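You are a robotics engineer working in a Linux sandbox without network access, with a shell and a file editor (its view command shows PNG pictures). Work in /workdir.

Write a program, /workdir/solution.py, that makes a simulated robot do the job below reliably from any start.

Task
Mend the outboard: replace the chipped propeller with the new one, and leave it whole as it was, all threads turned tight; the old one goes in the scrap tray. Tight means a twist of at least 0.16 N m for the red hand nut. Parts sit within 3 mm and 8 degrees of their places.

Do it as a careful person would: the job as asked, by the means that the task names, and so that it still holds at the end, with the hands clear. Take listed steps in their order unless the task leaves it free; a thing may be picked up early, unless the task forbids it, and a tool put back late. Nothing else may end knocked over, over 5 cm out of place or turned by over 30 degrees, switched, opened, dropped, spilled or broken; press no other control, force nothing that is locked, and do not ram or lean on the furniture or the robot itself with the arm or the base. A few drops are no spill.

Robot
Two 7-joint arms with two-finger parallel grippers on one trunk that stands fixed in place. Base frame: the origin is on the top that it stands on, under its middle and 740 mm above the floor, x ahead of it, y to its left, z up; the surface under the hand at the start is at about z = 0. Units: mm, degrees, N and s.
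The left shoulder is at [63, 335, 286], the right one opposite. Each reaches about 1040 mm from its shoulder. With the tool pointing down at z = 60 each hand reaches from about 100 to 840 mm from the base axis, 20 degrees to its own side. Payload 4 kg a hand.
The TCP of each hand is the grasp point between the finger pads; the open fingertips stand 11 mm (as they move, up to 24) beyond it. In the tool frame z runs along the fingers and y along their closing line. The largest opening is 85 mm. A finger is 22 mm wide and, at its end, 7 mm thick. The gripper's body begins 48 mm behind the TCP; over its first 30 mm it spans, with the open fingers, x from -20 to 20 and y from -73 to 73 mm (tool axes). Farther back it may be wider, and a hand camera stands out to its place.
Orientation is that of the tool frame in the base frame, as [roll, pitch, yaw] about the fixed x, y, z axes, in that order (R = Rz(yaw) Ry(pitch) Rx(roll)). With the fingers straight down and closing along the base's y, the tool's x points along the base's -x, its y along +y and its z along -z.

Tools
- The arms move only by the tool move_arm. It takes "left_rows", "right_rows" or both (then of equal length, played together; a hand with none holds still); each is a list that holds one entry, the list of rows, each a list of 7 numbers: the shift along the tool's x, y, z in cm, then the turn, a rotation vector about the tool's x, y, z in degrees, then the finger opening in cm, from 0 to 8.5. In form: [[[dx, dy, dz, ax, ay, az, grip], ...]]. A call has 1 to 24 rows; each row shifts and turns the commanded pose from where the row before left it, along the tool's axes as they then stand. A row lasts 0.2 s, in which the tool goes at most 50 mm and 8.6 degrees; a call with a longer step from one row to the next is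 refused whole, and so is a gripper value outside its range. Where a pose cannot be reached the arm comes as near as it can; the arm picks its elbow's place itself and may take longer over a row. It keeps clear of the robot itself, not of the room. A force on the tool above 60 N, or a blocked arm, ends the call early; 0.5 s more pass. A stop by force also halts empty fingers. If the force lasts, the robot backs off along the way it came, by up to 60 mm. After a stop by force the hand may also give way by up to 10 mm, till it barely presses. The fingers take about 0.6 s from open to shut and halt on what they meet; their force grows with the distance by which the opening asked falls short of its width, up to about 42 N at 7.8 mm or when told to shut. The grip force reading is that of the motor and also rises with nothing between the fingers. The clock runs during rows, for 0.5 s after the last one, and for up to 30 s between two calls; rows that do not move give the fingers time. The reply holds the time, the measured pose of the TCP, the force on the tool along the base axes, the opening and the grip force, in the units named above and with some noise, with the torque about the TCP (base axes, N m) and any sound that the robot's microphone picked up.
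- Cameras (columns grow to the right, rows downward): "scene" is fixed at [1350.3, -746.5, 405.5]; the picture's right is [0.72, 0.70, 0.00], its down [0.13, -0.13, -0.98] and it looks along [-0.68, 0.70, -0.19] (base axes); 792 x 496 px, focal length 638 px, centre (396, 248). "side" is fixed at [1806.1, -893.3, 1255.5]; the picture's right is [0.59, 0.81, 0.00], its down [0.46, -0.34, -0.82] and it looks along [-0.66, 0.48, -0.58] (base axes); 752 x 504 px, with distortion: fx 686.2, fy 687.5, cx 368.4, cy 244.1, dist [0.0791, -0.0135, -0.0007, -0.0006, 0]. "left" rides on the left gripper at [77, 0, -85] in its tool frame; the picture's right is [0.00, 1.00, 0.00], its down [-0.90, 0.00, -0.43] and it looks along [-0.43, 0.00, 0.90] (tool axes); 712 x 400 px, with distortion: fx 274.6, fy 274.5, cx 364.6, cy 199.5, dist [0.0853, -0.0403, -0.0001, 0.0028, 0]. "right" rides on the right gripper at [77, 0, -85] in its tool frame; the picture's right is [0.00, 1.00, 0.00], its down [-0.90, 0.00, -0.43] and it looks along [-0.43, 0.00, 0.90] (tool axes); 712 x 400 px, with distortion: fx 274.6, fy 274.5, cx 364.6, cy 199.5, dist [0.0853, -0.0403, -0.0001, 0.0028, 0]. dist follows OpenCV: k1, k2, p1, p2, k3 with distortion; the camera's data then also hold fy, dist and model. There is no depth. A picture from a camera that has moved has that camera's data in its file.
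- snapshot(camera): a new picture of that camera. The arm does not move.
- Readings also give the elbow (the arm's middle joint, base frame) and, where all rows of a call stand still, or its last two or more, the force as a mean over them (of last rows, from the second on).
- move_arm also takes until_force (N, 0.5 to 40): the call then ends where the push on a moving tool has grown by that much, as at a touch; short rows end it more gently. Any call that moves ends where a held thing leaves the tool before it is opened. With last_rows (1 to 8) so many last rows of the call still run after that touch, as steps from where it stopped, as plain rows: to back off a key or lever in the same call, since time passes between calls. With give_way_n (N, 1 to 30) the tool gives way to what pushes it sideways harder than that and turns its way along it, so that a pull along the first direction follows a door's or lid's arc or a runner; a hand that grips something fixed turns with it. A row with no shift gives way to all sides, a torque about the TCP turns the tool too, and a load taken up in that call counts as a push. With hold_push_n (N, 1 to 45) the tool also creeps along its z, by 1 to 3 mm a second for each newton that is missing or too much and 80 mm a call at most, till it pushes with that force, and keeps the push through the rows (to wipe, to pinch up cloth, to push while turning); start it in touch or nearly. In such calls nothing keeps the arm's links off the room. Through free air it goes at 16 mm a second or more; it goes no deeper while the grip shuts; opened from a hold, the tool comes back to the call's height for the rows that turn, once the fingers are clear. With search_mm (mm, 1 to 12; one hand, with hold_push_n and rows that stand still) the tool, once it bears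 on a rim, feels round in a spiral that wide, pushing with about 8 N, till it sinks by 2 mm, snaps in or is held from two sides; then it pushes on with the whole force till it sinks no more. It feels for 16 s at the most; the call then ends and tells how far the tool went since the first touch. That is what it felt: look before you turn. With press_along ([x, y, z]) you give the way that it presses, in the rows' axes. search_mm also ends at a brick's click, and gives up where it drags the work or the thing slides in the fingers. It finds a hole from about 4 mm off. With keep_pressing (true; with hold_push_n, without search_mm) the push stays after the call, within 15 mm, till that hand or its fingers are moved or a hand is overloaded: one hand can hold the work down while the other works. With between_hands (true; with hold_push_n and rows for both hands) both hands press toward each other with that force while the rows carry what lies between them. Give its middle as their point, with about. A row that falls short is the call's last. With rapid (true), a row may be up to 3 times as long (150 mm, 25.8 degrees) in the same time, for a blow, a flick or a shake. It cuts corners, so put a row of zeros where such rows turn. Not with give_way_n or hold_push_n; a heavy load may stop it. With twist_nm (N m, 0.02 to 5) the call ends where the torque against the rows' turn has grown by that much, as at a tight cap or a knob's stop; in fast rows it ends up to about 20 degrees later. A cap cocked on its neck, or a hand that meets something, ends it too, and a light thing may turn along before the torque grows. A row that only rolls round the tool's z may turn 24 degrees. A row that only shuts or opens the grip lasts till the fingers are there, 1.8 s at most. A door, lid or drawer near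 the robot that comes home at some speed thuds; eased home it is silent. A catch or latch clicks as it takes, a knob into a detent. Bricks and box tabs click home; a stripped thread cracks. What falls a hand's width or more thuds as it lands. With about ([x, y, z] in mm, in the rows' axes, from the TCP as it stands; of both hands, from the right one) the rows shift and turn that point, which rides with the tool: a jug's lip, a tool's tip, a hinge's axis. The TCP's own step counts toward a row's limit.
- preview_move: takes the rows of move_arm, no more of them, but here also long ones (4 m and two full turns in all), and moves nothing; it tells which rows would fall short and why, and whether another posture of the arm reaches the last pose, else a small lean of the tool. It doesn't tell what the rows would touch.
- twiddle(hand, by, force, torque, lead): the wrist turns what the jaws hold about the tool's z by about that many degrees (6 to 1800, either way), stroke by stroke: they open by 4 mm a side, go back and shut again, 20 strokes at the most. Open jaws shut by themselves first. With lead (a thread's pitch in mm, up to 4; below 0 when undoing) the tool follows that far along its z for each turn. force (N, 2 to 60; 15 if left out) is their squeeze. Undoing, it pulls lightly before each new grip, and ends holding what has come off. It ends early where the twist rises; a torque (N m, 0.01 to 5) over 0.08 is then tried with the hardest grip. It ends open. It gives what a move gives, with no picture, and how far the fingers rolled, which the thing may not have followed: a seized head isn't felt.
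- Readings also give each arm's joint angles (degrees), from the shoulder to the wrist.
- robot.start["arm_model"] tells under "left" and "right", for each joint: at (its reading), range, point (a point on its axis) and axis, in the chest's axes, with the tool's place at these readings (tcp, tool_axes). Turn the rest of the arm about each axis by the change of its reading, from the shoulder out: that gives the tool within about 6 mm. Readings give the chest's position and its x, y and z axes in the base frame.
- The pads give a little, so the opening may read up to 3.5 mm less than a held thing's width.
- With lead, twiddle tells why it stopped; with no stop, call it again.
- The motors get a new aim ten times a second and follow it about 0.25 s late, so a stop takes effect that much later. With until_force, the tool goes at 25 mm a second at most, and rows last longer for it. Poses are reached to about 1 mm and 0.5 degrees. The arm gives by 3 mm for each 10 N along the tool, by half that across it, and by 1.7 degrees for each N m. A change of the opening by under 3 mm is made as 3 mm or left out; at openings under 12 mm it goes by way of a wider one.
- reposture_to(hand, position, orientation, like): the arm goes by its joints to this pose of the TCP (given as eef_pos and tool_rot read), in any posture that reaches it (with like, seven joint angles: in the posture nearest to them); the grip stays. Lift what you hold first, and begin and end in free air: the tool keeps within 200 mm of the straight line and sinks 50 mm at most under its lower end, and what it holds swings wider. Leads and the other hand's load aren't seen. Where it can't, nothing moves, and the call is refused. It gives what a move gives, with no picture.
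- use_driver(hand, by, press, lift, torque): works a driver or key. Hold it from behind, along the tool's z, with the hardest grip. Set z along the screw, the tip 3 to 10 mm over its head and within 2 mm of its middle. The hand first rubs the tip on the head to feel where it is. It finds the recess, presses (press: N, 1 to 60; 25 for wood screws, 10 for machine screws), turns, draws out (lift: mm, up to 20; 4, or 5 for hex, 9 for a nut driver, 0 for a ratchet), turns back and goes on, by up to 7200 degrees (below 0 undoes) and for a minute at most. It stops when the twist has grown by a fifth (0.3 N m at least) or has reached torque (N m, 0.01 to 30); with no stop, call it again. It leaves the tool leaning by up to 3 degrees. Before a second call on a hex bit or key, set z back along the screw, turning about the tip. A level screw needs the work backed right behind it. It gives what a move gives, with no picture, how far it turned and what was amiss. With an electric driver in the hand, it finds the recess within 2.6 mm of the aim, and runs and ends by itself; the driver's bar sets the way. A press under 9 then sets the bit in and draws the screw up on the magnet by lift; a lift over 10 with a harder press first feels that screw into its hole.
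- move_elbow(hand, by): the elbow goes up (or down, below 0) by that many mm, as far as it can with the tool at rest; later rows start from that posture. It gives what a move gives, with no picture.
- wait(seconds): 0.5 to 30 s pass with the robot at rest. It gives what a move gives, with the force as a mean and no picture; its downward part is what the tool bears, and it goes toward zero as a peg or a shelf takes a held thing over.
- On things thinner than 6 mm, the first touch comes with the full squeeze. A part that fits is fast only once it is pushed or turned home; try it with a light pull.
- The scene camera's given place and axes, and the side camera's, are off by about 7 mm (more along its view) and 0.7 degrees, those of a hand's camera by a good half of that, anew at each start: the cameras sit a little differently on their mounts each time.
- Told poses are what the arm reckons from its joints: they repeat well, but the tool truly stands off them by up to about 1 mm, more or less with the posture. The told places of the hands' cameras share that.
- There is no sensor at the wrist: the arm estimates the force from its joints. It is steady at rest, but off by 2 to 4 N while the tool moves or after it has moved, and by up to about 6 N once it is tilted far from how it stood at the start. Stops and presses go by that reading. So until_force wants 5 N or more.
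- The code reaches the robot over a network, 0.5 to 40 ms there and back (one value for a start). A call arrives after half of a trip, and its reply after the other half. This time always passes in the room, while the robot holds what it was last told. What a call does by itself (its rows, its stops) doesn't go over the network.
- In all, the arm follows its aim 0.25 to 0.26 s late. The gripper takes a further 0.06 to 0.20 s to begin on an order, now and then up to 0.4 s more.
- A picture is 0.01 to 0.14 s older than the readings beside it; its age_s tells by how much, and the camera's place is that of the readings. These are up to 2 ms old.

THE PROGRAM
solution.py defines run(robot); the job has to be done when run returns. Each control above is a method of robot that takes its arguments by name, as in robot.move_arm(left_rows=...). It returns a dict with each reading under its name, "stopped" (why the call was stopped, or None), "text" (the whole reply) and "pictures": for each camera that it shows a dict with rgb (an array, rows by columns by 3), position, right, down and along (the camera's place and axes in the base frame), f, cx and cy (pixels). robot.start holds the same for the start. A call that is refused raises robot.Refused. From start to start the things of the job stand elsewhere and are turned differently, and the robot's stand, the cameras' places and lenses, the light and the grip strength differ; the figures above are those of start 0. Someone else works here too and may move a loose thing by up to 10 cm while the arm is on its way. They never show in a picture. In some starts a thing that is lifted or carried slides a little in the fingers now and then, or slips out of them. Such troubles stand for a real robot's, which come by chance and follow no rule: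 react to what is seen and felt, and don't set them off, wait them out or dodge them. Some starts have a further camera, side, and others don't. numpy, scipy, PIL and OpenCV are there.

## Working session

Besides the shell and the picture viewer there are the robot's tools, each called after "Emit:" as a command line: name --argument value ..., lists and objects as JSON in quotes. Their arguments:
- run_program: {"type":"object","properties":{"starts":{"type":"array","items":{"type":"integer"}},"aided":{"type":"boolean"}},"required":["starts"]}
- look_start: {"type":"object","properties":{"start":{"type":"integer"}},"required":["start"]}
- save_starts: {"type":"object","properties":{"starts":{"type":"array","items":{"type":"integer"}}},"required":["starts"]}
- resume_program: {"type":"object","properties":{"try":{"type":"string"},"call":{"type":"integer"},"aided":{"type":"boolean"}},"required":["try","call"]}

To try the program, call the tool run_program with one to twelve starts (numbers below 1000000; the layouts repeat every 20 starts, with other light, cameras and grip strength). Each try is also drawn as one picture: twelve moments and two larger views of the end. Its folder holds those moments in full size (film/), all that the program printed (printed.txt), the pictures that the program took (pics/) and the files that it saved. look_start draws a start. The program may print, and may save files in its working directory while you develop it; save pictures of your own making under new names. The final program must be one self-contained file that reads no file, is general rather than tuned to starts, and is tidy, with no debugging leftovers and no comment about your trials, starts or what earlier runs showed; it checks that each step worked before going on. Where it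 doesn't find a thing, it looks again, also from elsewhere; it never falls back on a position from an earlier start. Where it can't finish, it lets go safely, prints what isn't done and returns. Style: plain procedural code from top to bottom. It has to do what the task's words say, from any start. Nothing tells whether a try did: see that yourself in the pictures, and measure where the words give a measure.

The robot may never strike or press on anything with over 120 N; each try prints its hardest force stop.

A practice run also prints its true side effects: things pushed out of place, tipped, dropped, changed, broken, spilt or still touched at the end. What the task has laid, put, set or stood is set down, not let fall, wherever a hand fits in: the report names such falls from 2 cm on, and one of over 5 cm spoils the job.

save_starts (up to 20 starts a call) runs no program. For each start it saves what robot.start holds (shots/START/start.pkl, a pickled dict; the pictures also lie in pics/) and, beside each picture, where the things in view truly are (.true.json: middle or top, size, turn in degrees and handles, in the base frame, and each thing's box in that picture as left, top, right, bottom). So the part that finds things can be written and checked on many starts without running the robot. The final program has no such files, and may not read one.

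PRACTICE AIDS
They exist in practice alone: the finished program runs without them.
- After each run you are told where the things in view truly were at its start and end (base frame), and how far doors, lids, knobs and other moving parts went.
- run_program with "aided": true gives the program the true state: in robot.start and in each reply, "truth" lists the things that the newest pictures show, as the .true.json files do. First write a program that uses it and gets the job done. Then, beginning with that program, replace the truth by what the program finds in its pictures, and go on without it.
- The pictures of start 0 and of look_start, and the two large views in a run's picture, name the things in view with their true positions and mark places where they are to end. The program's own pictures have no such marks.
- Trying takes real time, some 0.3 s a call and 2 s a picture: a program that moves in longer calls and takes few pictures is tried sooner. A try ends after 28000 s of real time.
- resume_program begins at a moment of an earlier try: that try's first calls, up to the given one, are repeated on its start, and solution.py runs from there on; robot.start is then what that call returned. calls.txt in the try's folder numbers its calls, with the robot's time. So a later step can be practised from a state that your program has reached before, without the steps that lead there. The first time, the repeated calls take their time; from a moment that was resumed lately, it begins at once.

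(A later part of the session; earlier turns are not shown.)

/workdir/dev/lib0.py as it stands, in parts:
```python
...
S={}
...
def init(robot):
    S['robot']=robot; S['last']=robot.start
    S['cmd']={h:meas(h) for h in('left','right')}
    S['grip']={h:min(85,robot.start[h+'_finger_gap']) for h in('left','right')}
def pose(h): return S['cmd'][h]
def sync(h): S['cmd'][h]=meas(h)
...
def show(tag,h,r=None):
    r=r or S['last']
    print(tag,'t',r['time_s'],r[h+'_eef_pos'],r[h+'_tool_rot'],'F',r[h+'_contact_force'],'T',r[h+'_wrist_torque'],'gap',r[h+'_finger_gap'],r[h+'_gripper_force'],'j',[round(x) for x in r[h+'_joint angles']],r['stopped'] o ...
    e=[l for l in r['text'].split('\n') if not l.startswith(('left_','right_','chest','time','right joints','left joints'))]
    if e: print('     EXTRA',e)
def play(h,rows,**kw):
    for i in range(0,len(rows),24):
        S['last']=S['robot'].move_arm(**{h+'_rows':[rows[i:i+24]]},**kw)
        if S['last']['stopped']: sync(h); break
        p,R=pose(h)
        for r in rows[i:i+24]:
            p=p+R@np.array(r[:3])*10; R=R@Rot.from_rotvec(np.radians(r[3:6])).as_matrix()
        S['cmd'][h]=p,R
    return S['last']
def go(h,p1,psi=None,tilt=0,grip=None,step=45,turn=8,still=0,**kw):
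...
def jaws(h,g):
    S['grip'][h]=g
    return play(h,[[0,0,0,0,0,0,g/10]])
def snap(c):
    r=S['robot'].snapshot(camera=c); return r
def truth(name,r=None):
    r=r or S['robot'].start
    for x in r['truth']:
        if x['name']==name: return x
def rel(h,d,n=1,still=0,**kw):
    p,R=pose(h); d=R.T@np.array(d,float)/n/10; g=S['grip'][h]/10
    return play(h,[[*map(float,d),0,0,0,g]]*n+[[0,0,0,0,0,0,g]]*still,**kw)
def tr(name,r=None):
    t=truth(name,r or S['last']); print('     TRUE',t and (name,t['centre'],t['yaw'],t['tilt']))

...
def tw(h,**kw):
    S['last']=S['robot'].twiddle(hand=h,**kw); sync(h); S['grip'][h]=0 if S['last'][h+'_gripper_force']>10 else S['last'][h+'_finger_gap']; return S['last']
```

View /workdir/dev/m.png

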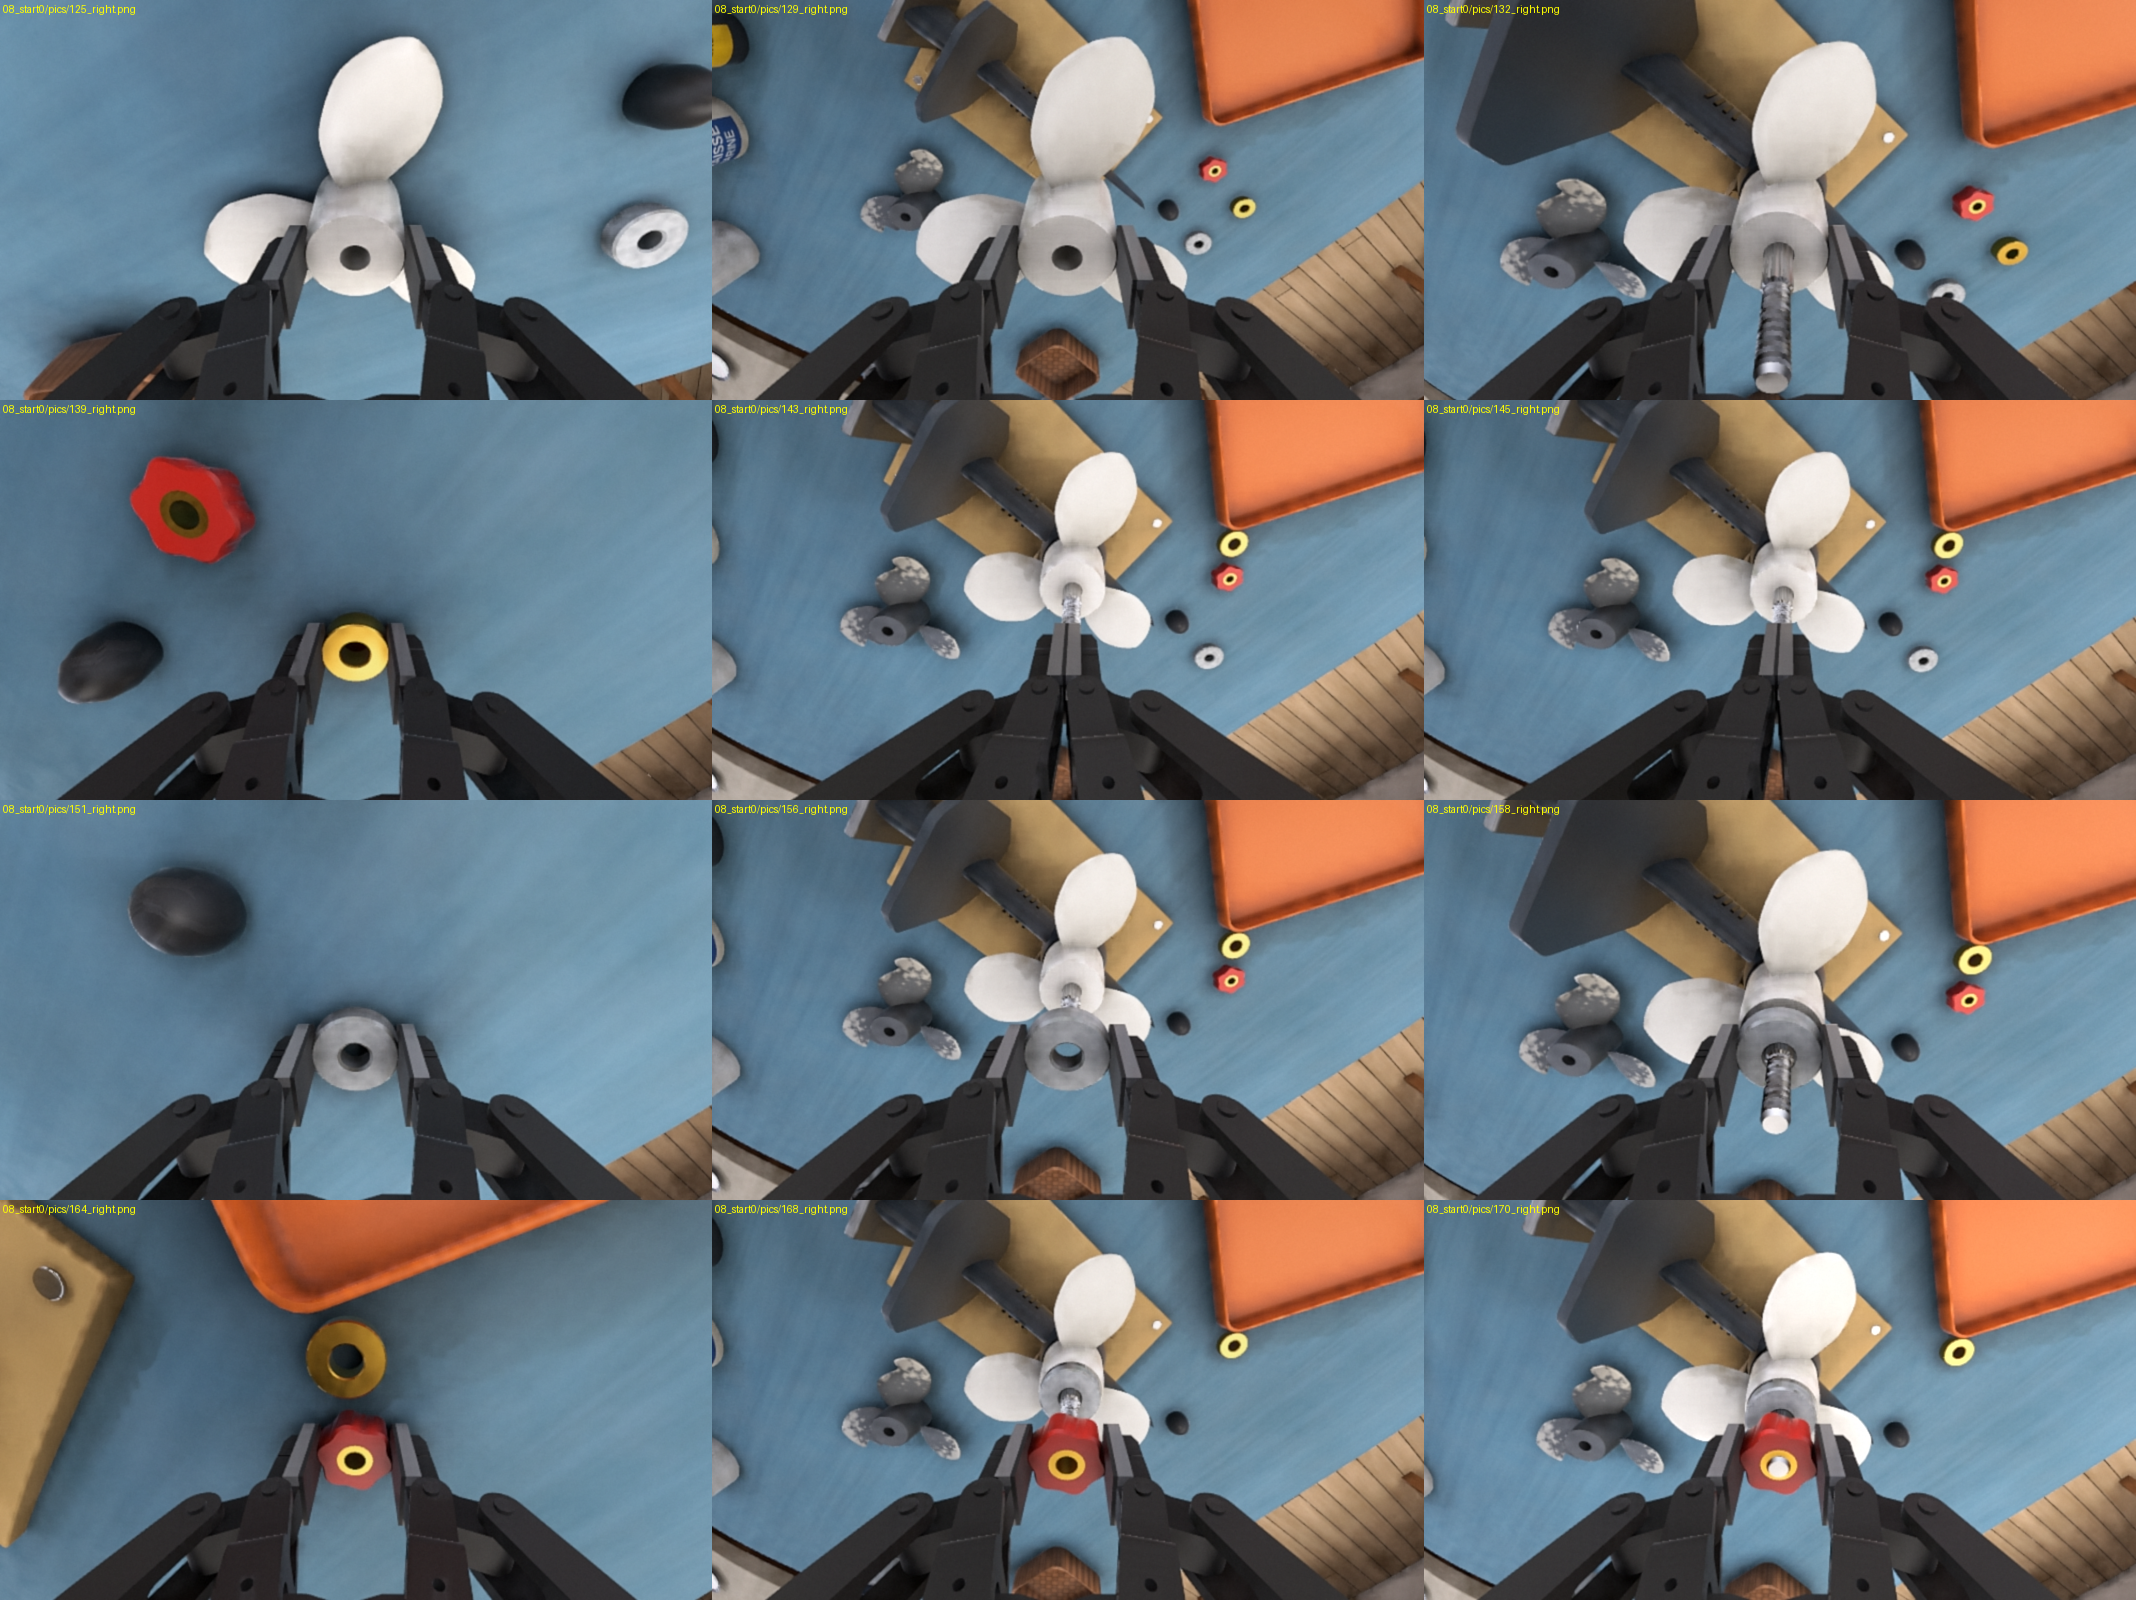

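```bash
cd /workdir; python3 - <<'E'
s=open('dev/lib0.py').read()
s=s.replace("""r['stopped'] or '')
    e=[l for l in r['text'].split('\\n') if not l.startswith(('left_',""","""(r['stopped'] or '')[:70])
    e=[l for l in r['text'].split('\\n') if not l.startswith(('stopped in row','left_',""")
s=s.replace("if S['last']['stopped']: sync(h); break","""if S['last']['stopped']:
            if 'changed by as much' not in S['last']['stopped']: print('  STOP',S['last']['stopped'])
            sync(h); break""")
s+='''
def brief(tag,h,name=None):
    r=S['last']; t=name and truth(name,r)
    e=[l for l in r['text'].split('\\n') if not l.startswith(('stopped in row','left_','right_','chest','time','right joints','left joints'))]
    print(tag,r[h+'_eef_pos'],'F',r[h+'_contact_force'],'Tz',r[h+'_wrist_torque'][2],'gap',r[h+'_finger_gap'],'S' if r['stopped'] else '',t and (t['centre'],t['yaw'],t['tilt']),e or '')
'''
open('dev/lib0.py','w').write(s)
E
cat dev/lib0.py > solution.py; cat >> solution.py <<'E'
def run(robot):
    init(robot)
    h='right'; sh=np.array([550,30.]); psi=45
    S['grip'][h]=0
    def trial(name,ztop,zend,offs):
        for o in offs:
            p=sh+o
            go(h,[*p,ztop],psi,step=10,still=2); brief(f'{name} off {o} top',h,name)
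            go(h,[*p,zend],step=5,until_force=8); brief('      end',h,name)
            go(h,[*pose(h)[0][:2],ztop],step=10)
    trial('chipped propeller',290,176,[(0,0),(1.5,0),(0,1.5),(-2.5,0),(0,-2.5),(4,0)])
    xy=[330,130]
    go(h,[*xy,300]); go(h,[*xy,75]); go(h,[*xy,50],step=2,until_force=5); jaws(h,70); go(h,[*xy,150])
    for name,xy,zg,zt,turn,offs in [('new propeller',[396,-145],62,180,26,[]),('brass spacer',[621,-229],25,195,0,[(1.5,0),(0,1.5),(-2.5,0),(4,0)]),('zinc anode ring',[540,-230],24,206,0,[(-2.5,0)]),('red hand nut',[631,-149],25,224,0,[(1.5,0),(0,1.5),(-2.5,0),(0,-2.5)])]:
        go(h,[*pose(h)[0][:2],300]); go(h,[*xy,300],psi+turn,grip=65); go(h,[*xy,zg],step=30,still=1); jaws(h,0); show('shut '+name,h)
        go(h,[*xy,zg+230],step=30); go(h,[*sh,zg+230],psi); 
        trial(name,zg+228,zt-4,offs)
        go(h,[*sh,zg+228],still=1)
        go(h,[*sh,zt-8],step=4,until_force=6); brief('seat',h,name)
        if name!='red hand nut': jaws(h,65); tr(name)
    snap(h)
E

```

```text
(no output)
```

Emit:
resume_program --try "007_start0" --call 94 --aided true

```text
start 0: the program ran to its end; ended at 524 s after 87 calls; force stops 0; side effects: prop nut is still touched; picture: runs/009_start0/film.png
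truly, at the start (base frame, mm): new propeller middle [406.0, -156.0, 26.0], turned 26.0 degrees; brass spacer middle [550.0, 30.0, 176.0], turned 0.0 degrees; zinc anode ring middle [550.0, 30.0, 188.0], turned 0.0 degrees; red hand nut middle [550.0, 30.0, 201.0], turned 0.0 degrees; black cone cap middle [550.0, 30.0, 225.0], turned 0.0 degrees; chipped propeller middle [554.0, 16.0, 144.0], turned 0.0 degrees; scrap tray top [825.0, -54.0, 4.0], turned -31.0 degrees; gear oil bottle middle [370.0, 410.0, 96.0], turned 0.0 degrees
truly, at the end (base frame, mm): new propeller middle [554.0, 16.0, 144.0], turned 0.0 degrees; brass spacer middle [634.0, -226.0, 6.0], turned 0.0 degrees; zinc anode ring middle [550.0, 30.0, 176.0], turned 0.0 degrees; red hand nut middle [550.0, 30.0, 210.0], turned -3.0 degrees; black cone cap middle [550.0, -151.0, 15.0], turned 0.0 degrees; chipped propeller middle [331.0, 115.0, 26.0], turned 0.0 degrees; scrap tray top [825.0, -54.0, 4.0], turned -31.0 degrees; scrap tray middle [825.0, -54.0, 15.0], turned -31.0 degrees; gear oil bottle middle [370.0, 410.0, 96.0], turned 0.0 degrees; marine grease tub middle [250.0, 390.0, 40.0], turned 0.0 degrees
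0) 
brass spacer off (0, 1.5) top [549.8, 31.3, 253.5] F [0.8, 1.2, -0.4] Tz -0.12 gap 0.0  ([634.0, -226.0, 6.0], 0.0, 0) 
      end [549.6, 31.1, 244.8] F [-0.1, 0.8, 1.5] Tz -0.09 gap 0.0 S ([634.0, -226.0, 6.0], 0.0, 0) 
brass spacer off (-2.5, 0) top [548.3, 29.9, 252.8] F [1.4, 1.7, -0.4] Tz -0.03 gap 0.0  ([634.0, -226.0, 6.0], 0.0, 0) 
      end [548.3, 29.8, 244.7] F [0.2, 0.6, 1.4] Tz -0.06 gap 0.0 S ([634.0, -226.0, 6.0], 0.0, 0) 
brass spacer off (4, 0) top [554.1, 30.2, 252.7] F [0.1, 1.0, 1.2] Tz -0.11 gap 0.0  ([634.0, -226.0, 6.0], 0.0, 0) 
      end [553.8, 30.1, 244.9] F [0.1, -0.1, 1.5] Tz -0.14 gap 0.0 S ([634.0, -226.0, 6.0], 0.0, 0) 
seat [550.4, 30.0, 244.6] F [0.5, 0.3, 0.6] Tz 0.01 gap 0.0 S ([634.0, -226.0, 6.0], 0.0, 0) 
     TRUE ('brass spacer', [634.0, -226.0, 6.0], 0.0, 0)
shut zinc anode ring t 483.0 [539.5, -230.1, 24.1] [-180.0, 0.0, 45.2] F [1.1, 0.0, 0.8] T [0.04, 0.12, -0.05] gap 37.5 41.7 j [8, 45, -5, 97, 6, 38, 29] 
zinc anode ring off (-2.5, 0) top [546.8, 30.0, 251.7] F [-0.4, 1.1, -0.8] Tz 0.0 gap 37.5  ([547.0, 30.0, 233.0], -1.0, 0) 
      end [546.6, 30.2, 244.7] F [0.5, 0.2, 1.4] Tz -0.01 gap 37.5 S ([547.0, 31.0, 227.0], -1.0, 0) 
seat [550.1, 29.7, 196.8] F [2.1, 0.9, 0.0] Tz 0.01 gap 37.5  ([550.0, 30.0, 179.0], -1.0, 0) 
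     TRUE ('zinc anode ring', [550.0, 30.0, 176.0], 0.0, 0)
shut red hand nut t 503.4 [630.7, -149.3, 24.1] [180.0, 0.1, 44.8] F [1.1, 0.7, -0.1] T [-0.12, 0.15, -0.04] gap 33.2 41.6 j [14, 56, -7, 71, 7, 53, 23] 
red hand nut off (1.5, 0) top [551.8, 30.4, 252.3] F [1.1, -0.5, 0.0] Tz -0.09 gap 33.2  ([551.0, 30.0, 236.0], -4.0, 0) 
      end [550.8, 30.5, 243.7] F [0.5, 0.0, 0.2] Tz -0.06 gap 33.2 S ([551.0, 30.0, 228.0], -4.0, 1) 
red hand nut off (0, 1.5) top [550.5, 31.0, 253.7] F [1.1, 0.9, 0.4] Tz -0.09 gap 33.2  ([550.0, 31.0, 238.0], -3.0, 1) 
      end [550.7, 30.7, 243.3] F [0.8, -0.1, -0.6] Tz -0.11 gap 33.2 S ([551.0, 31.0, 228.0], -3.0, 1) 
red hand nut off (-2.5, 0) top [547.6, 30.5, 253.4] F [1.8, 0.8, -1.2] Tz -0.01 gap 33.2  ([547.0, 30.0, 237.0], -4.0, 1) 
      end [547.3, 30.5, 244.8] F [0.7, -0.4, 1.3] Tz -0.02 gap 33.2 S ([547.0, 30.0, 229.0], -4.0, 1) 
red hand nut off (0, -2.5) top [550.2, 27.4, 252.8] F [0.9, 0.7, 0.5] Tz -0.16 gap 33.2  ([550.0, 27.0, 237.0], -4.0, 1) 
      end [550.1, 27.5, 245.0] F [0.8, 0.3, 1.3] Tz -0.08 gap 33.2 S ([550.0, 27.0, 229.0], -4.0, 1) 
seat [550.3, 30.1, 226.4] F [0.9, 1.4, 1.8] Tz 0.0 gap 33.2 S ([550.0, 30.0, 210.0], -3.0, 0)
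```

```bash
cd /workdir; d=$(ls -d runs/* | tail -1); cat $d/printed.txt | cut -c1-200 | head -30
```

```text
chipped propeller off (0, 0) top [550.5, 30.5, 290.8] F [0.5, 0.4, -3.0] Tz -0.13 gap 44.3  ([555.0, 18.0, 255.0], 5.0, 0) 
      end [550.1, 30.2, 180.6] F [1.2, 0.3, -1.7] Tz 0.09 gap 43.7 S ([554.0, 17.0, 145.0], 0.0, 2) 
chipped propeller off (1.5, 0) top [551.1, 30.3, 289.2] F [0.9, 1.7, -1.6] Tz -0.07 gap 43.7  ([555.0, 17.0, 253.0], 0.0, 1) 
      end [550.5, 29.3, 180.7] F [-1.5, -0.6, -1.7] Tz -0.1 gap 43.7 S ([554.0, 16.0, 145.0], 0.0, 1) 
chipped propeller off (0, 1.5) top [550.6, 32.3, 289.2] F [1.4, -0.2, -2.1] Tz -0.12 gap 43.7  ([555.0, 19.0, 253.0], 0.0, 1) 
      end [550.2, 30.5, 207.7] F [-1.4, -2.2, -3.0] Tz -0.05 gap 43.7 S ([554.0, 17.0, 172.0], 0.0, 2) 
chipped propeller off (-2.5, 0) top [548.2, 31.5, 290.5] F [1.5, 1.1, -2.9] Tz -0.07 gap 43.1  ([552.0, 18.0, 254.0], 0.0, 2) 
      end [548.0, 31.5, 283.3] F [0.5, 1.4, -0.4] Tz -0.04 gap 43.1 S ([551.0, 18.0, 247.0], 0.0, 2) 
chipped propeller off (0, -2.5) top [550.1, 28.1, 289.6] F [0.8, 0.8, -2.6] Tz -0.08 gap 43.1  ([554.0, 14.0, 254.0], 0.0, 2) 
      end [549.7, 28.1, 283.3] F [0.1, 0.9, -2.4] Tz -0.04 gap 43.1 S ([553.0, 14.0, 248.0], 0.0, 2) 
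chipped propeller off (4, 0) top [553.3, 29.6, 289.7] F [0.3, 0.6, -3.0] Tz 0.01 gap 43.1  ([557.0, 16.0, 254.0], 0.0, 2) 
      end [553.9, 29.9, 283.1] F [1.0, 0.3, -1.6] Tz 0.06 gap 43.1 S ([558.0, 16.0, 247.0], 0.0, 2) 
shut new propeller t 431.1 [396.3, -144.9, 61.4] [-180.0, -0.1, 71.0] F [0.3, 0.1, 0.9] T [-0.07, 0.07, -0.04] gap 43.7 42.0 j [22, 33, -9, 117, 9, 31, 34] 
seat [550.5, 29.4, 179.2] F [0.4, 1.1, -1.6] Tz 0.01 gap 43.7 S ([554.0, 16.0, 144.0], 0.0, 0) 
     TRUE ('new propeller', [554.0, 16.0, 144.0], 0.0, 0)
shut brass spacer t 454.1 [620.1, -229.4, 24.8] [-180.0, 0.1, 45.1] F [1.9, 1.3, 0.1] T [-0.12, 0.32, -0.14] gap 29.1 41.3 j [7, 53, -5, 79, 6, 49, 31] 
  STOP stopped in row 6 (right hand): the held thing left the tool; the commanded pose is now the measured one
brass spacer off (1.5, 0) top [551.5, 30.4, 252.7] F [0.5, 1.3, 0.7] Tz 0.0 gap 0.0  ([634.0, -226.0, 6.0], 0.0, 0) 
      end [551.3, 30.1, 244.5] F [1.2, 1.2, 0.1] Tz -0.08 gap 0.0 S ([634.0, -226.0, 6.0], 0.0, 0) 
brass spacer off (0, 1.5) top [549.8, 31.3, 253.5] F [0.8, 1.2, -0.4] Tz -0.12 gap 0.0  ([634.0, -226.0, 6.0], 0.0, 0) 
      end [549.6, 31.1, 244.8] F [-0.1, 0.8, 1.5] Tz -0.09 gap 0.0 S ([634.0, -226.0, 6.0], 0.0, 0) 
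brass spacer off (-2.5, 0) top [548.3, 29.9, 252.8] F [1.4, 1.7, -0.4] Tz -0.03 gap 0.0  ([634.0, -226.0, 6.0], 0.0, 0) 
      end [548.3, 29.8, 244.7] F [0.2, 0.6, 1.4] Tz -0.06 gap 0.0 S ([634.0, -226.0, 6.0], 0.0, 0) 
brass spacer off (4, 0) top [554.1, 30.2, 252.7] F [0.1, 1.0, 1.2] Tz -0.11 gap 0.0  ([634.0, -226.0, 6.0], 0.0, 0) 
      end [553.8, 30.1, 244.9] F [0.1, -0.1, 1.5] Tz -0.14 gap 0.0 S ([634.0, -226.0, 6.0], 0.0, 0) 
seat [550.4, 30.0, 244.6] F [0.5, 0.3, 0.6] Tz 0.01 gap 0.0 S ([634.0, -226.0, 6.0], 0.0, 0) 
     TRUE ('brass spacer', [634.0, -226.0, 6.0], 0.0, 0)
shut zinc anode ring t 483.0 [539.5, -230.1, 24.1] [-180.0, 0.0, 45.2] F [1.1, 0.0, 0.8] T [0.04, 0.12, -0.05] gap 37.5 41.7 j [8, 45, -5, 97, 6, 38, 29] 
zinc anode ring off (-2.5, 0) top [546.8, 30.0, 251.7] F [-0.4, 1.1, -0.8] Tz 0.0 gap 37.5  ([547.0, 30.0, 233.0], -1.0, 0) 
      end [546.6, 30.2, 244.7] F [0.5, 0.2, 1.4] Tz -0.01 gap 37.5 S ([547.0, 31.0, 227.0], -1.0, 0) 
```

```bash
cd /workdir; awk '$2>452 && $2<460' runs/009_start0/calls.txt; cat dev/lib0.py > solution.py; cat >> solution.py <<'E'
def run(robot):
    init(robot)
    h='right'; sh=np.array([550,30.]); psi=45
    S['grip'][h]=0
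    for name,xy,zg,zt,turn,offs in [('brass spacer',[634,-226],25,195,0,[(1.5,0),(0,1.5),(-2.5,0),(4,0)]),('zinc anode ring',[540,-230],24,206,0,[(-2.5,0)]),('red hand nut',[631,-149],25,224,0,[(1.5,0),(0,1.5),(-2.5,0),(0,-2.5)])]:
        go(h,[*pose(h)[0][:2],300]); go(h,[*xy,300],psi+turn,grip=65); go(h,[*xy,zg],step=30,still=1); jaws(h,0); show('shut '+name,h)
        go(h,[*xy,zg+230],step=30); go(h,[*sh,zg+230],psi); 
        for o in offs:
            p=sh+o
            go(h,[*p,zg+228],psi,step=10,still=2); brief(f'{name} off {o} top',h,name)
            r=go(h,[*p,zg+208],step=5,until_force=6); brief('      end',h,name)
            if r['stopped']:
                t=r['time_s']; r=play(h,[[0,0,0,0,0,0,0]]*3,hold_push_n=8,search_mm=4); sync(h); brief('      search',h,name); print(r['time_s']-t)
            go(h,[*pose(h)[0][:2],zg+228],step=10)
        go(h,[*sh,zg+228],still=1)
        go(h,[*sh,zt-8],step=4,until_force=6); brief('seat',h,name)
        if name!='red hand nut': jaws(h,65); tr(name)
    snap(h)
E

```

```text
130 452.3 s move_arm
131 454.1 s move_arm
132 455.6 s move_arm
133 457.6 s move_arm
134 458.7 s move_arm
```

Emit:
resume_program --try "009_start0" --call 132 --aided true

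```text
start 0: the program ran to its end; ended at 639 s after 63 calls; force stops 0; side effects: prop nut is still touched; picture: runs/010_start0/film.png
truly, at the start (base frame, mm): new propeller middle [406.0, -156.0, 26.0], turned 26.0 degrees; brass spacer middle [550.0, 30.0, 176.0], turned 0.0 degrees; zinc anode ring middle [550.0, 30.0, 188.0], turned 0.0 degrees; red hand nut middle [550.0, 30.0, 201.0], turned 0.0 degrees; black cone cap middle [550.0, 30.0, 225.0], turned 0.0 degrees; chipped propeller middle [554.0, 16.0, 144.0], turned 0.0 degrees; scrap tray top [825.0, -54.0, 4.0], turned -31.0 degrees; gear oil bottle middle [370.0, 410.0, 96.0], turned 0.0 degrees
truly, at the end (base frame, mm): new propeller middle [554.0, 16.0, 144.0], turned 0.0 degrees; brass spacer middle [617.0, -261.0, 15.0], turned -106.0 degrees; zinc anode ring middle [550.0, 30.0, 176.0], turned 0.0 degrees; red hand nut middle [550.0, 30.0, 210.0], turned -1.0 degrees; black cone cap middle [550.0, -151.0, 15.0], turned 0.0 degrees; chipped propeller middle [331.0, 115.0, 26.0], turned 0.0 degrees; scrap tray top [825.0, -54.0, 4.0], turned -31.0 degrees; scrap tray middle [825.0, -54.0, 15.0], turned -31.0 degrees; gear oil bottle middle [370.0, 410.0, 96.0], turned 0.0 degrees; marine grease tub middle [250.0, 390.0, 40.0], turned 0.0 degrees
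t since the first touch: [2.3, -0.4, -51.1]']
5.600000000000023
seat [550.0, 29.9, 197.0] F [1.3, 0.5, 0.4] Tz 0.0 gap 37.5  ([550.0, 30.0, 178.0], 0.0, 0) 
     TRUE ('zinc anode ring', [550.0, 30.0, 176.0], 0.0, 0)
shut red hand nut t 576.8 [630.8, -148.8, 24.1] [-179.9, -0.1, 45.1] F [1.4, 1.1, 1.4] T [-0.1, 0.05, -0.04] gap 33.2 41.3 j [14, 56, -7, 71, 7, 53, 23] 
red hand nut off (1.5, 0) top [552.0, 30.2, 251.8] F [0.1, 0.7, 0.5] Tz -0.1 gap 33.2  ([552.0, 30.0, 236.0], -5.0, 0) 
      end [551.9, 30.4, 244.6] F [0.4, 1.0, -1.0] Tz -0.04 gap 33.2 S ([551.0, 30.0, 229.0], -4.0, 1) 
      search [550.6, 30.5, 226.0] F [1.4, -2.8, 7.2] Tz -0.05 gap 32.9  ([550.0, 30.0, 210.0], -4.0, 0) ['the right tool went since the first touch: [-0.1, 0.0, -0.4]']
18.399999999999977
red hand nut off (0, 1.5) top [546.6, 34.6, 247.5] F [1.7, 0.2, 0.0] Tz -0.08 gap 32.9  ([546.0, 34.0, 232.0], -2.0, 0) 
      end [546.7, 34.8, 244.6] F [1.5, 0.8, 0.7] Tz -0.12 gap 32.9 S ([546.0, 34.0, 229.0], -2.0, 0) 
  STOP stopped in row 3 (right hand): it sank and bears again, or is held from two sides; the commanded pose is now the measured one
      search [550.5, 30.5, 225.9] F [2.2, 2.5, 0.7] Tz -0.06 gap 32.9 S ([550.0, 30.0, 210.0], -1.0, 0) ['the right tool went since the first touch: [3.9, -4.4, -18.6]']
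10.100000000000023
red hand nut off (-2.5, 0) top [547.0, 30.0, 253.1] F [1.1, 0.5, -0.1] Tz -0.08 gap 32.9  ([547.0, 30.0, 238.0], -1.0, 0) 
      end [547.4, 30.1, 244.7] F [1.0, 0.7, 1.6] Tz -0.06 gap 32.9 S ([547.0, 30.0, 229.0], -1.0, 0) 
  STOP stopped in row 3 (right hand): it sank and bears again, or is held from two sides; the commanded pose is now the measured one
      search [550.5, 30.0, 225.9] F [1.3, 1.5, 0.8] Tz -0.06 gap 32.9 S ([550.0, 30.0, 210.0], -1.0, 0) ['the right tool went since the first touch: [3.2, -0.1, -18.5]']
6.0
red hand nut off (0, -2.5) top [549.6, 28.2, 253.0] F [1.5, 1.5, 1.0] Tz -0.08 gap 32.9  ([549.0, 27.0, 237.0], -1.0, 1) 
      end [549.7, 27.9, 244.7] F [1.2, 1.5, 1.7] Tz -0.05 gap 32.9 S ([549.0, 28.0, 229.0], -1.0, 1) 
  STOP stopped in row 3 (right hand): it sank and bears again, or is held from two sides; the commanded pose is now the measured one
      search [550.6, 30.1, 226.1] F [1.3, 1.1, 0.5] Tz -0.06 gap 32.9 S ([550.0, 30.0, 210.0], -1.0, 0) ['the right tool went since the first touch: [0.8, 2.3, -18.6]']
5.600000000000023
seat [550.5, 30.5, 225.9] F [1.4, 0.7, 1.6] Tz -0.02 gap 32.9 S ([550.0, 30.0, 210.0], -1.0, 0)
```

```bash
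cd /workdir; d=$(ls -d runs/* | tail -1); cat $d/printed.txt | cut -c1-330 | head -22; tail -2 $d/calls.txt
```

```text
shut brass spacer t 463.9 [633.3, -225.3, 24.9] [180.0, 0.1, 44.7] F [0.6, 1.4, 0.1] T [-0.28, -0.03, -0.1] gap 0.0 31.4 j [7, 54, -6, 75, 6, 51, 30] 
brass spacer off (1.5, 0) top [552.2, 30.5, 254.0] F [1.2, 0.8, 0.7] Tz -0.12 gap 0.0  ([617.0, -261.0, 15.0], -106.0, 90) 
      end [551.9, 30.4, 244.7] F [0.1, 1.0, 1.2] Tz -0.06 gap 0.0 S ([617.0, -261.0, 15.0], -106.0, 90) 
      search [552.0, 30.9, 244.6] F [-1.2, -3.3, 8.9] Tz -0.02 gap 0.0  ([617.0, -261.0, 15.0], -106.0, 90) ['the right tool went since the first touch: [0.1, 0.5, 0.0]']
17.19999999999999
brass spacer off (0, 1.5) top [548.9, 33.9, 247.5] F [0.2, 0.9, -0.3] Tz -0.15 gap 0.0  ([617.0, -261.0, 15.0], -106.0, 90) 
      end [549.2, 33.9, 244.8] F [0.2, 0.7, 1.2] Tz -0.02 gap 0.0 S ([617.0, -261.0, 15.0], -106.0, 90) 
  STOP stopped in row 3 (right hand): it sank and bears again, or is held from two sides; the commanded pose is now the measured one
      search [544.8, 39.9, 238.9] F [0.2, 0.5, 1.4] Tz -0.06 gap 0.0 S ([617.0, -261.0, 15.0], -106.0, 90) ['the right tool went since the first touch: [-4.4, 5.8, -5.8]']
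6.699999999999989
brass spacer off (-2.5, 0) top [547.6, 30.4, 253.1] F [1.2, 1.5, 0.7] Tz -0.19 gap 0.0  ([617.0, -261.0, 15.0], -106.0, 90) 
      end [547.4, 30.4, 244.6] F [0.8, 0.6, 1.5] Tz -0.11 gap 0.0 S ([617.0, -261.0, 15.0], -106.0, 90) 
      search [548.9, 31.8, 244.4] F [-2.2, -0.7, 8.7] Tz -0.13 gap 0.0  ([617.0, -261.0, 15.0], -106.0, 90) ['the right tool went since the first touch: [1.7, 1.5, 0.0]']
17.100000000000023
brass spacer off (4, 0) top [554.6, 29.6, 247.0] F [0.6, 0.1, -0.3] Tz -0.14 gap 0.0  ([617.0, -261.0, 15.0], -106.0, 90) 
      end [554.4, 29.5, 244.7] F [0.7, -0.2, 0.5] Tz -0.07 gap 0.0 S ([617.0, -261.0, 15.0], -106.0, 90) 
      search [556.0, 25.7, 244.7] F [-0.9, 3.9, 8.6] Tz -0.06 gap 0.0  ([617.0, -261.0, 15.0], -106.0, 90) ['the right tool went since the first touch: [1.6, -3.7, 0.0]']
17.100000000000023
seat [550.1, 26.5, 244.9] F [0.6, 0.6, 0.6] Tz 0.01 gap 0.0 S ([617.0, -261.0, 15.0], -106.0, 90) 
     TRUE ('brass spacer', [617.0, -261.0, 15.0], -106.0, 90)
shut zinc anode ring t 550.5 [540.7, -230.2, 24.8] [-180.0, 0.1, 45.0] F [1.1, 1.1, -0.3] T [-0.16, 0.1, -0.09] gap 37.5 41.6 j [8, 46, -5, 97, 6, 38, 28] 
zinc anode ring off (-2.5, 0) top [547.1, 30.5, 252.0] F [0.8, 1.2, -0.5] Tz -0.08 gap 37.5  ([547.0, 30.0, 233.0], 0.0, 0) 
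194 638.6 s move_arm
195 638.6 s snapshot
```

```bash
cd /workdir; sed -n 18,26p runs/005_start0/calls.txt;  cat dev/lib0.py > solution.py; cat >> solution.py <<'E'
def roll(h,a,n=1,still=3,dz=0,**kw):
    g=S['grip'][h]/10
    return play(h,[[0,0,dz/10/n,0,0,a/n,g]]*n+[[0,0,0,0,0,0,g]]*still,**kw)
def b(tag):
    r=S['last']; t=truth('red hand nut',r)
    e=[l for l in r['text'].split('\n') if not l.startswith(('stopped in row','left_','right_','chest','time','right joints','left joints'))]
    print(tag,'yaw',r['right_tool_rot'][2],'z',r['right_eef_pos'][2],'Tz',r['right_wrist_torque'][2],'Fz',r['right_contact_force'][2],'gap',r['right_finger_gap'],t['centre'][2],t['yaw'],e or '', r['time_s'])
def run(robot):
    init(robot)
    h='right'; sh=np.array([550,30.]); psi=45
    S['grip'][h]=50
    go(h,[*sh,218.5],psi,still=2); b('open')
    roll(h,-6,3); b('free-'); roll(h,6,3); b('free+')
    jaws(h,0); b('shut')
    for i in range(8): roll(h,-2); b('undo')
    roll(h,-74,6); b('undo')
    for i in range(2): roll(h,35,4); b('do')
    for i in range(13): roll(h,2); b('do')
    roll(h,-66,4); b('undo'); jaws(h,50); roll(h,60,4)
    r=tw(h,by=360,lead=1.5,force=20,torque=0.3); b('tw .3')
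    r=tw(h,by=90,lead=1.5,force=20,torque=0.3); b('tw .3')
    r=tw(h,by=90,lead=1.5,force=20,torque=0.45); b('tw .45')
    jaws(h,0)
    for i in range(16):
        r=roll(h,3); b('do')
        if 'crack' in r['text']: break
E

```

```text
18 26.6 s snapshot
19 27.3 s move_arm
20 27.3 s snapshot
21 28.7 s move_arm
22 28.7 s snapshot
23 30.3 s move_arm
24 30.4 s snapshot
25 71.3 s twiddle
26 112.7 s twiddle
```

Emit:
resume_program --try "005_start0" --call 21 --aided true

```text
start 0: the program ran to its end; ended at 135 s after 51 calls; force stops 0; side effects: prop nut is still touched; picture: runs/011_start0/film.png
truly, at the start (base frame, mm): new propeller middle [406.0, -156.0, 26.0], turned 26.0 degrees; brass spacer middle [550.0, 30.0, 176.0], turned 0.0 degrees; zinc anode ring middle [550.0, 30.0, 188.0], turned 0.0 degrees; red hand nut middle [550.0, 30.0, 201.0], turned 0.0 degrees; black cone cap middle [550.0, 30.0, 225.0], turned 0.0 degrees; chipped propeller middle [554.0, 16.0, 144.0], turned 0.0 degrees; scrap tray top [825.0, -54.0, 4.0], turned -31.0 degrees; gear oil bottle middle [370.0, 410.0, 96.0], turned 0.0 degrees
truly, at the end (base frame, mm): new propeller middle [406.0, -156.0, 26.0], turned 26.0 degrees; brass spacer middle [550.0, 30.0, 176.0], turned 0.0 degrees; zinc anode ring middle [550.0, 30.0, 188.0], turned 0.0 degrees; red hand nut middle [550.0, 30.0, 201.0], turned 0.0 degrees; black cone cap middle [550.0, -151.0, 15.0], turned 0.0 degrees; chipped propeller middle [554.0, 16.0, 144.0], turned 0.0 degrees; scrap tray top [825.0, -54.0, 4.0], turned -31.0 degrees; scrap tray middle [825.0, -54.0, 15.0], turned -31.0 degrees; gear oil bottle middle [370.0, 410.0, 96.0], turned 0.0 degrees; marine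 grease tub middle [250.0, 390.0, 40.0], turned 0.0 degrees
 Fz 2.3 gap 32.9 202.0 90.0  48.1
do yaw 99.8 z 218.3 Tz -0.06 Fz 0.5 gap 32.9 202.0 55.0  50.0
do yaw 65.2 z 218.1 Tz -0.02 Fz 0.8 gap 32.9 202.0 20.0  51.9
do yaw 63.2 z 218.1 Tz 0.02 Fz 0.8 gap 32.9 202.0 18.0  53.2
do yaw 61.2 z 218.1 Tz 0.07 Fz 0.4 gap 32.9 202.0 16.0  54.6
do yaw 59.1 z 218.1 Tz 0.14 Fz 0.7 gap 32.9 201.0 14.0  55.9
do yaw 57.4 z 218.1 Tz 0.1 Fz 1.0 gap 32.9 201.0 12.0  57.2
do yaw 55.5 z 218.1 Tz 0.19 Fz 1.2 gap 32.9 201.0 10.0  58.5
do yaw 53.4 z 218.1 Tz 0.13 Fz 1.8 gap 32.9 201.0 8.0  59.9
do yaw 51.5 z 218.1 Tz 0.14 Fz 1.7 gap 32.9 201.0 6.0  61.2
do yaw 49.6 z 218.1 Tz 0.16 Fz 1.5 gap 32.9 201.0 4.0  62.5
do yaw 47.4 z 218.0 Tz 0.24 Fz 1.8 gap 32.9 201.0 2.0  63.9
do yaw 45.5 z 218.0 Tz 0.17 Fz 1.6 gap 32.9 201.0 0.0  65.2
do yaw 44.1 z 218.2 Tz 0.5 Fz 1.3 gap 32.9 201.0 0.0  66.5
do yaw 42.1 z 218.2 Tz 0.61 Fz 1.1 gap 33.2 201.0 0.0  67.8
do yaw 40.3 z 218.2 Tz 0.73 Fz 1.1 gap 33.2 201.0 0.0  69.2
undo yaw 104.9 z 218.4 Tz -0.05 Fz 0.2 gap 33.2 202.0 62.0  71.2
tw .3 yaw -23.8 z 217.1 Tz -0.17 Fz 0.5 gap 49.6 201.0 3.0 ['fingers rolled: 61.0', 'strokes: 3', 'stopped: the twist at the wrist rose to the torque asked for'] 88.3
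tw .3 yaw -30.2 z 217.0 Tz -0.06 Fz 0.1 gap 50.8 201.0 2.0 ['fingers rolled: 2.0', 'strokes: 2', 'stopped: the twist at the wrist rose to the torque asked for'] 100.1
tw .45 yaw -45.8 z 217.0 Tz -0.16 Fz 0.1 gap 49.9 201.0 1.0 ['fingers rolled: 1.0', 'strokes: 2', 'stopped: the twist at the wrist rose to the torque asked for'] 112.5
do yaw -47.3 z 217.1 Tz 0.55 Fz 0.2 gap 33.2 201.0 0.0  115.5
do yaw -50.2 z 217.2 Tz 0.54 Fz 0.9 gap 33.5 201.0 0.0  116.8
do yaw -53.9 z 217.2 Tz 0.46 Fz 0.9 gap 33.5 201.0 0.0  118.2
do yaw -56.7 z 217.2 Tz 0.42 Fz 0.0 gap 34.1 201.0 0.0  119.5
do yaw -59.9 z 217.2 Tz 0.18 Fz 0.4 gap 34.1 201.0 0.0  120.8
do yaw -63.0 z 217.2 Tz 0.19 Fz 0.0 gap 34.1 201.0 0.0  122.1
do yaw -66.1 z 217.2 Tz 0.07 Fz 1.1 gap 33.5 201.0 0.0  123.5
do yaw -69.2 z 217.2 Tz 0.04 Fz 0.0 gap 33.5 201.0 0.0  124.8
do yaw -72.4 z 217.1 Tz 0.09 Fz -0.3 gap 33.2 201.0 0.0  126.1
do yaw -74.6 z 217.1 Tz 0.48 Fz 0.4 gap 32.9 201.0 0.0  127.4
do yaw -77.5 z 217.0 Tz 0.65 Fz 0.7 gap 33.2 201.0 0.0  128.8
do yaw -80.1 z 217.0 Tz 0.62 Fz 0.3 gap 33.2 201.0 0.0  130.1
do yaw -83.7 z 217.1 Tz 0.34 Fz 1.2 gap 33.5 201.0 0.0  131.4
do yaw -86.7 z 217.0 Tz 0.3 Fz 1.1 gap 34.1 201.0 0.0  132.8
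do yaw -89.8 z 217.1 Tz 0.26 Fz 0.8 gap 34.1 201.0 0.0  134.1
do yaw -93.1 z 216.9 Tz 0.16 Fz 1.2 gap 34.1 201.0 0.0  135.4
```

```bash
cd /workdir; d=$(ls -d runs/* | tail -1); cat $d/printed.txt | cut -c1-330 | head -34
```

```text
open yaw 45.0 z 218.0 Tz -0.1 Fz 0.2 gap 49.6 201.0 0.0  30.5
free- yaw 50.7 z 218.5 Tz -0.09 Fz 1.0 gap 49.6 201.0 0.0  32.3
free+ yaw 45.2 z 218.1 Tz -0.06 Fz 0.4 gap 49.6 201.0 0.0  34.0
shut yaw 45.2 z 218.2 Tz -0.07 Fz 0.5 gap 32.9 201.0 0.0  35.1
undo yaw 46.4 z 218.2 Tz -0.39 Fz 0.5 gap 32.9 201.0 1.0  36.4
undo yaw 48.2 z 218.3 Tz -0.42 Fz 0.1 gap 32.9 201.0 3.0  37.8
undo yaw 50.4 z 218.3 Tz -0.35 Fz 0.6 gap 32.9 201.0 5.0  39.1
undo yaw 52.3 z 218.3 Tz -0.36 Fz 0.4 gap 32.9 201.0 7.0  40.4
undo yaw 54.3 z 218.3 Tz -0.32 Fz 0.5 gap 32.9 201.0 9.0  41.8
undo yaw 56.4 z 218.3 Tz -0.31 Fz -0.2 gap 32.9 201.0 11.0  43.1
undo yaw 58.6 z 218.3 Tz -0.28 Fz 0.3 gap 32.9 201.0 13.0  44.4
undo yaw 60.7 z 218.3 Tz -0.25 Fz -0.4 gap 32.9 201.0 15.0  45.7
undo yaw 134.9 z 218.4 Tz -0.08 Fz 2.3 gap 32.9 202.0 90.0  48.1
do yaw 99.8 z 218.3 Tz -0.06 Fz 0.5 gap 32.9 202.0 55.0  50.0
do yaw 65.2 z 218.1 Tz -0.02 Fz 0.8 gap 32.9 202.0 20.0  51.9
do yaw 63.2 z 218.1 Tz 0.02 Fz 0.8 gap 32.9 202.0 18.0  53.2
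do yaw 61.2 z 218.1 Tz 0.07 Fz 0.4 gap 32.9 202.0 16.0  54.6
do yaw 59.1 z 218.1 Tz 0.14 Fz 0.7 gap 32.9 201.0 14.0  55.9
do yaw 57.4 z 218.1 Tz 0.1 Fz 1.0 gap 32.9 201.0 12.0  57.2
do yaw 55.5 z 218.1 Tz 0.19 Fz 1.2 gap 32.9 201.0 10.0  58.5
do yaw 53.4 z 218.1 Tz 0.13 Fz 1.8 gap 32.9 201.0 8.0  59.9
do yaw 51.5 z 218.1 Tz 0.14 Fz 1.7 gap 32.9 201.0 6.0  61.2
do yaw 49.6 z 218.1 Tz 0.16 Fz 1.5 gap 32.9 201.0 4.0  62.5
do yaw 47.4 z 218.0 Tz 0.24 Fz 1.8 gap 32.9 201.0 2.0  63.9
do yaw 45.5 z 218.0 Tz 0.17 Fz 1.6 gap 32.9 201.0 0.0  65.2
do yaw 44.1 z 218.2 Tz 0.5 Fz 1.3 gap 32.9 201.0 0.0  66.5
do yaw 42.1 z 218.2 Tz 0.61 Fz 1.1 gap 33.2 201.0 0.0  67.8
do yaw 40.3 z 218.2 Tz 0.73 Fz 1.1 gap 33.2 201.0 0.0  69.2
undo yaw 104.9 z 218.4 Tz -0.05 Fz 0.2 gap 33.2 202.0 62.0  71.2
tw .3 yaw -23.8 z 217.1 Tz -0.17 Fz 0.5 gap 49.6 201.0 3.0 ['fingers rolled: 61.0', 'strokes: 3', 'stopped: the twist at the wrist rose to the torque asked for'] 88.3
tw .3 yaw -30.2 z 217.0 Tz -0.06 Fz 0.1 gap 50.8 201.0 2.0 ['fingers rolled: 2.0', 'strokes: 2', 'stopped: the twist at the wrist rose to the torque asked for'] 100.1
tw .45 yaw -45.8 z 217.0 Tz -0.16 Fz 0.1 gap 49.9 201.0 1.0 ['fingers rolled: 1.0', 'strokes: 2', 'stopped: the twist at the wrist rose to the torque asked for'] 112.5
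do yaw -47.3 z 217.1 Tz 0.55 Fz 0.2 gap 33.2 201.0 0.0  115.5
do yaw -50.2 z 217.2 Tz 0.54 Fz 0.9 gap 33.5 201.0 0.0  116.8
```

```bash
cd /workdir; tail -1 runs/011_start0/calls.txt;  cat dev/lib0.py > solution.py; cat >> solution.py <<'E'
def run(robot):
    init(robot)
    h='right'; sh=np.array([550,30.]); psi=45; name='black cone cap'
    jaws(h,55); go(h,[*sh,280],step=20)
    xy=[550,-151]; zg=25
    go(h,[*xy,280],psi); go(h,[*xy,zg],step=30,still=1); jaws(h,0); show('shut',h)
    go(h,[*xy,zg+230],step=30); go(h,[*sh,zg+230],psi)
    for o in [(0,0),(1,0),(0,1.5),(-2.5,0),(0,-2.5),(4,0)]:
        p=sh+o
        go(h,[*p,zg+228],psi,step=10,still=2); brief(f'{name} off {o} top',h,name)
        r=go(h,[*p,zg+206],step=5,until_force=5); brief('      end',h,name)
        if r['stopped'] and r['right_eef_pos'][2]>zg+218:
            t=r['time_s']; r=play(h,[[0,0,0,0,0,0,0]]*3,hold_push_n=5,search_mm=3); sync(h); brief('      search',h,name); print(r['time_s']-t)
        go(h,[*pose(h)[0][:2],zg+228],step=10,still=2); sync(h)
    go(h,[*sh,zg+228],still=1); snap(h)
    go(h,[*sh,zg+206],step=4,until_force=5); brief('seat',h,name); snap(h)
    for i in range(8):
        rel(h,[0,0,-2],1,2); brief('push',h,name)
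    rel(h,[0,0,10],2,2); brief('relax',h,name); snap(h)
    jaws(h,55); go(h,[*sh,270],step=20); jaws(h,0); go(h,[*sh,250],step=4,until_force=5); brief('top',h,name)
    for i in range(6):
        rel(h,[0,0,-2.5],1,2); brief('push',h,name)
    go(h,[*sh,290],step=20); brief('end',h,name)
E

```

```text
72 135.4 s move_arm
```

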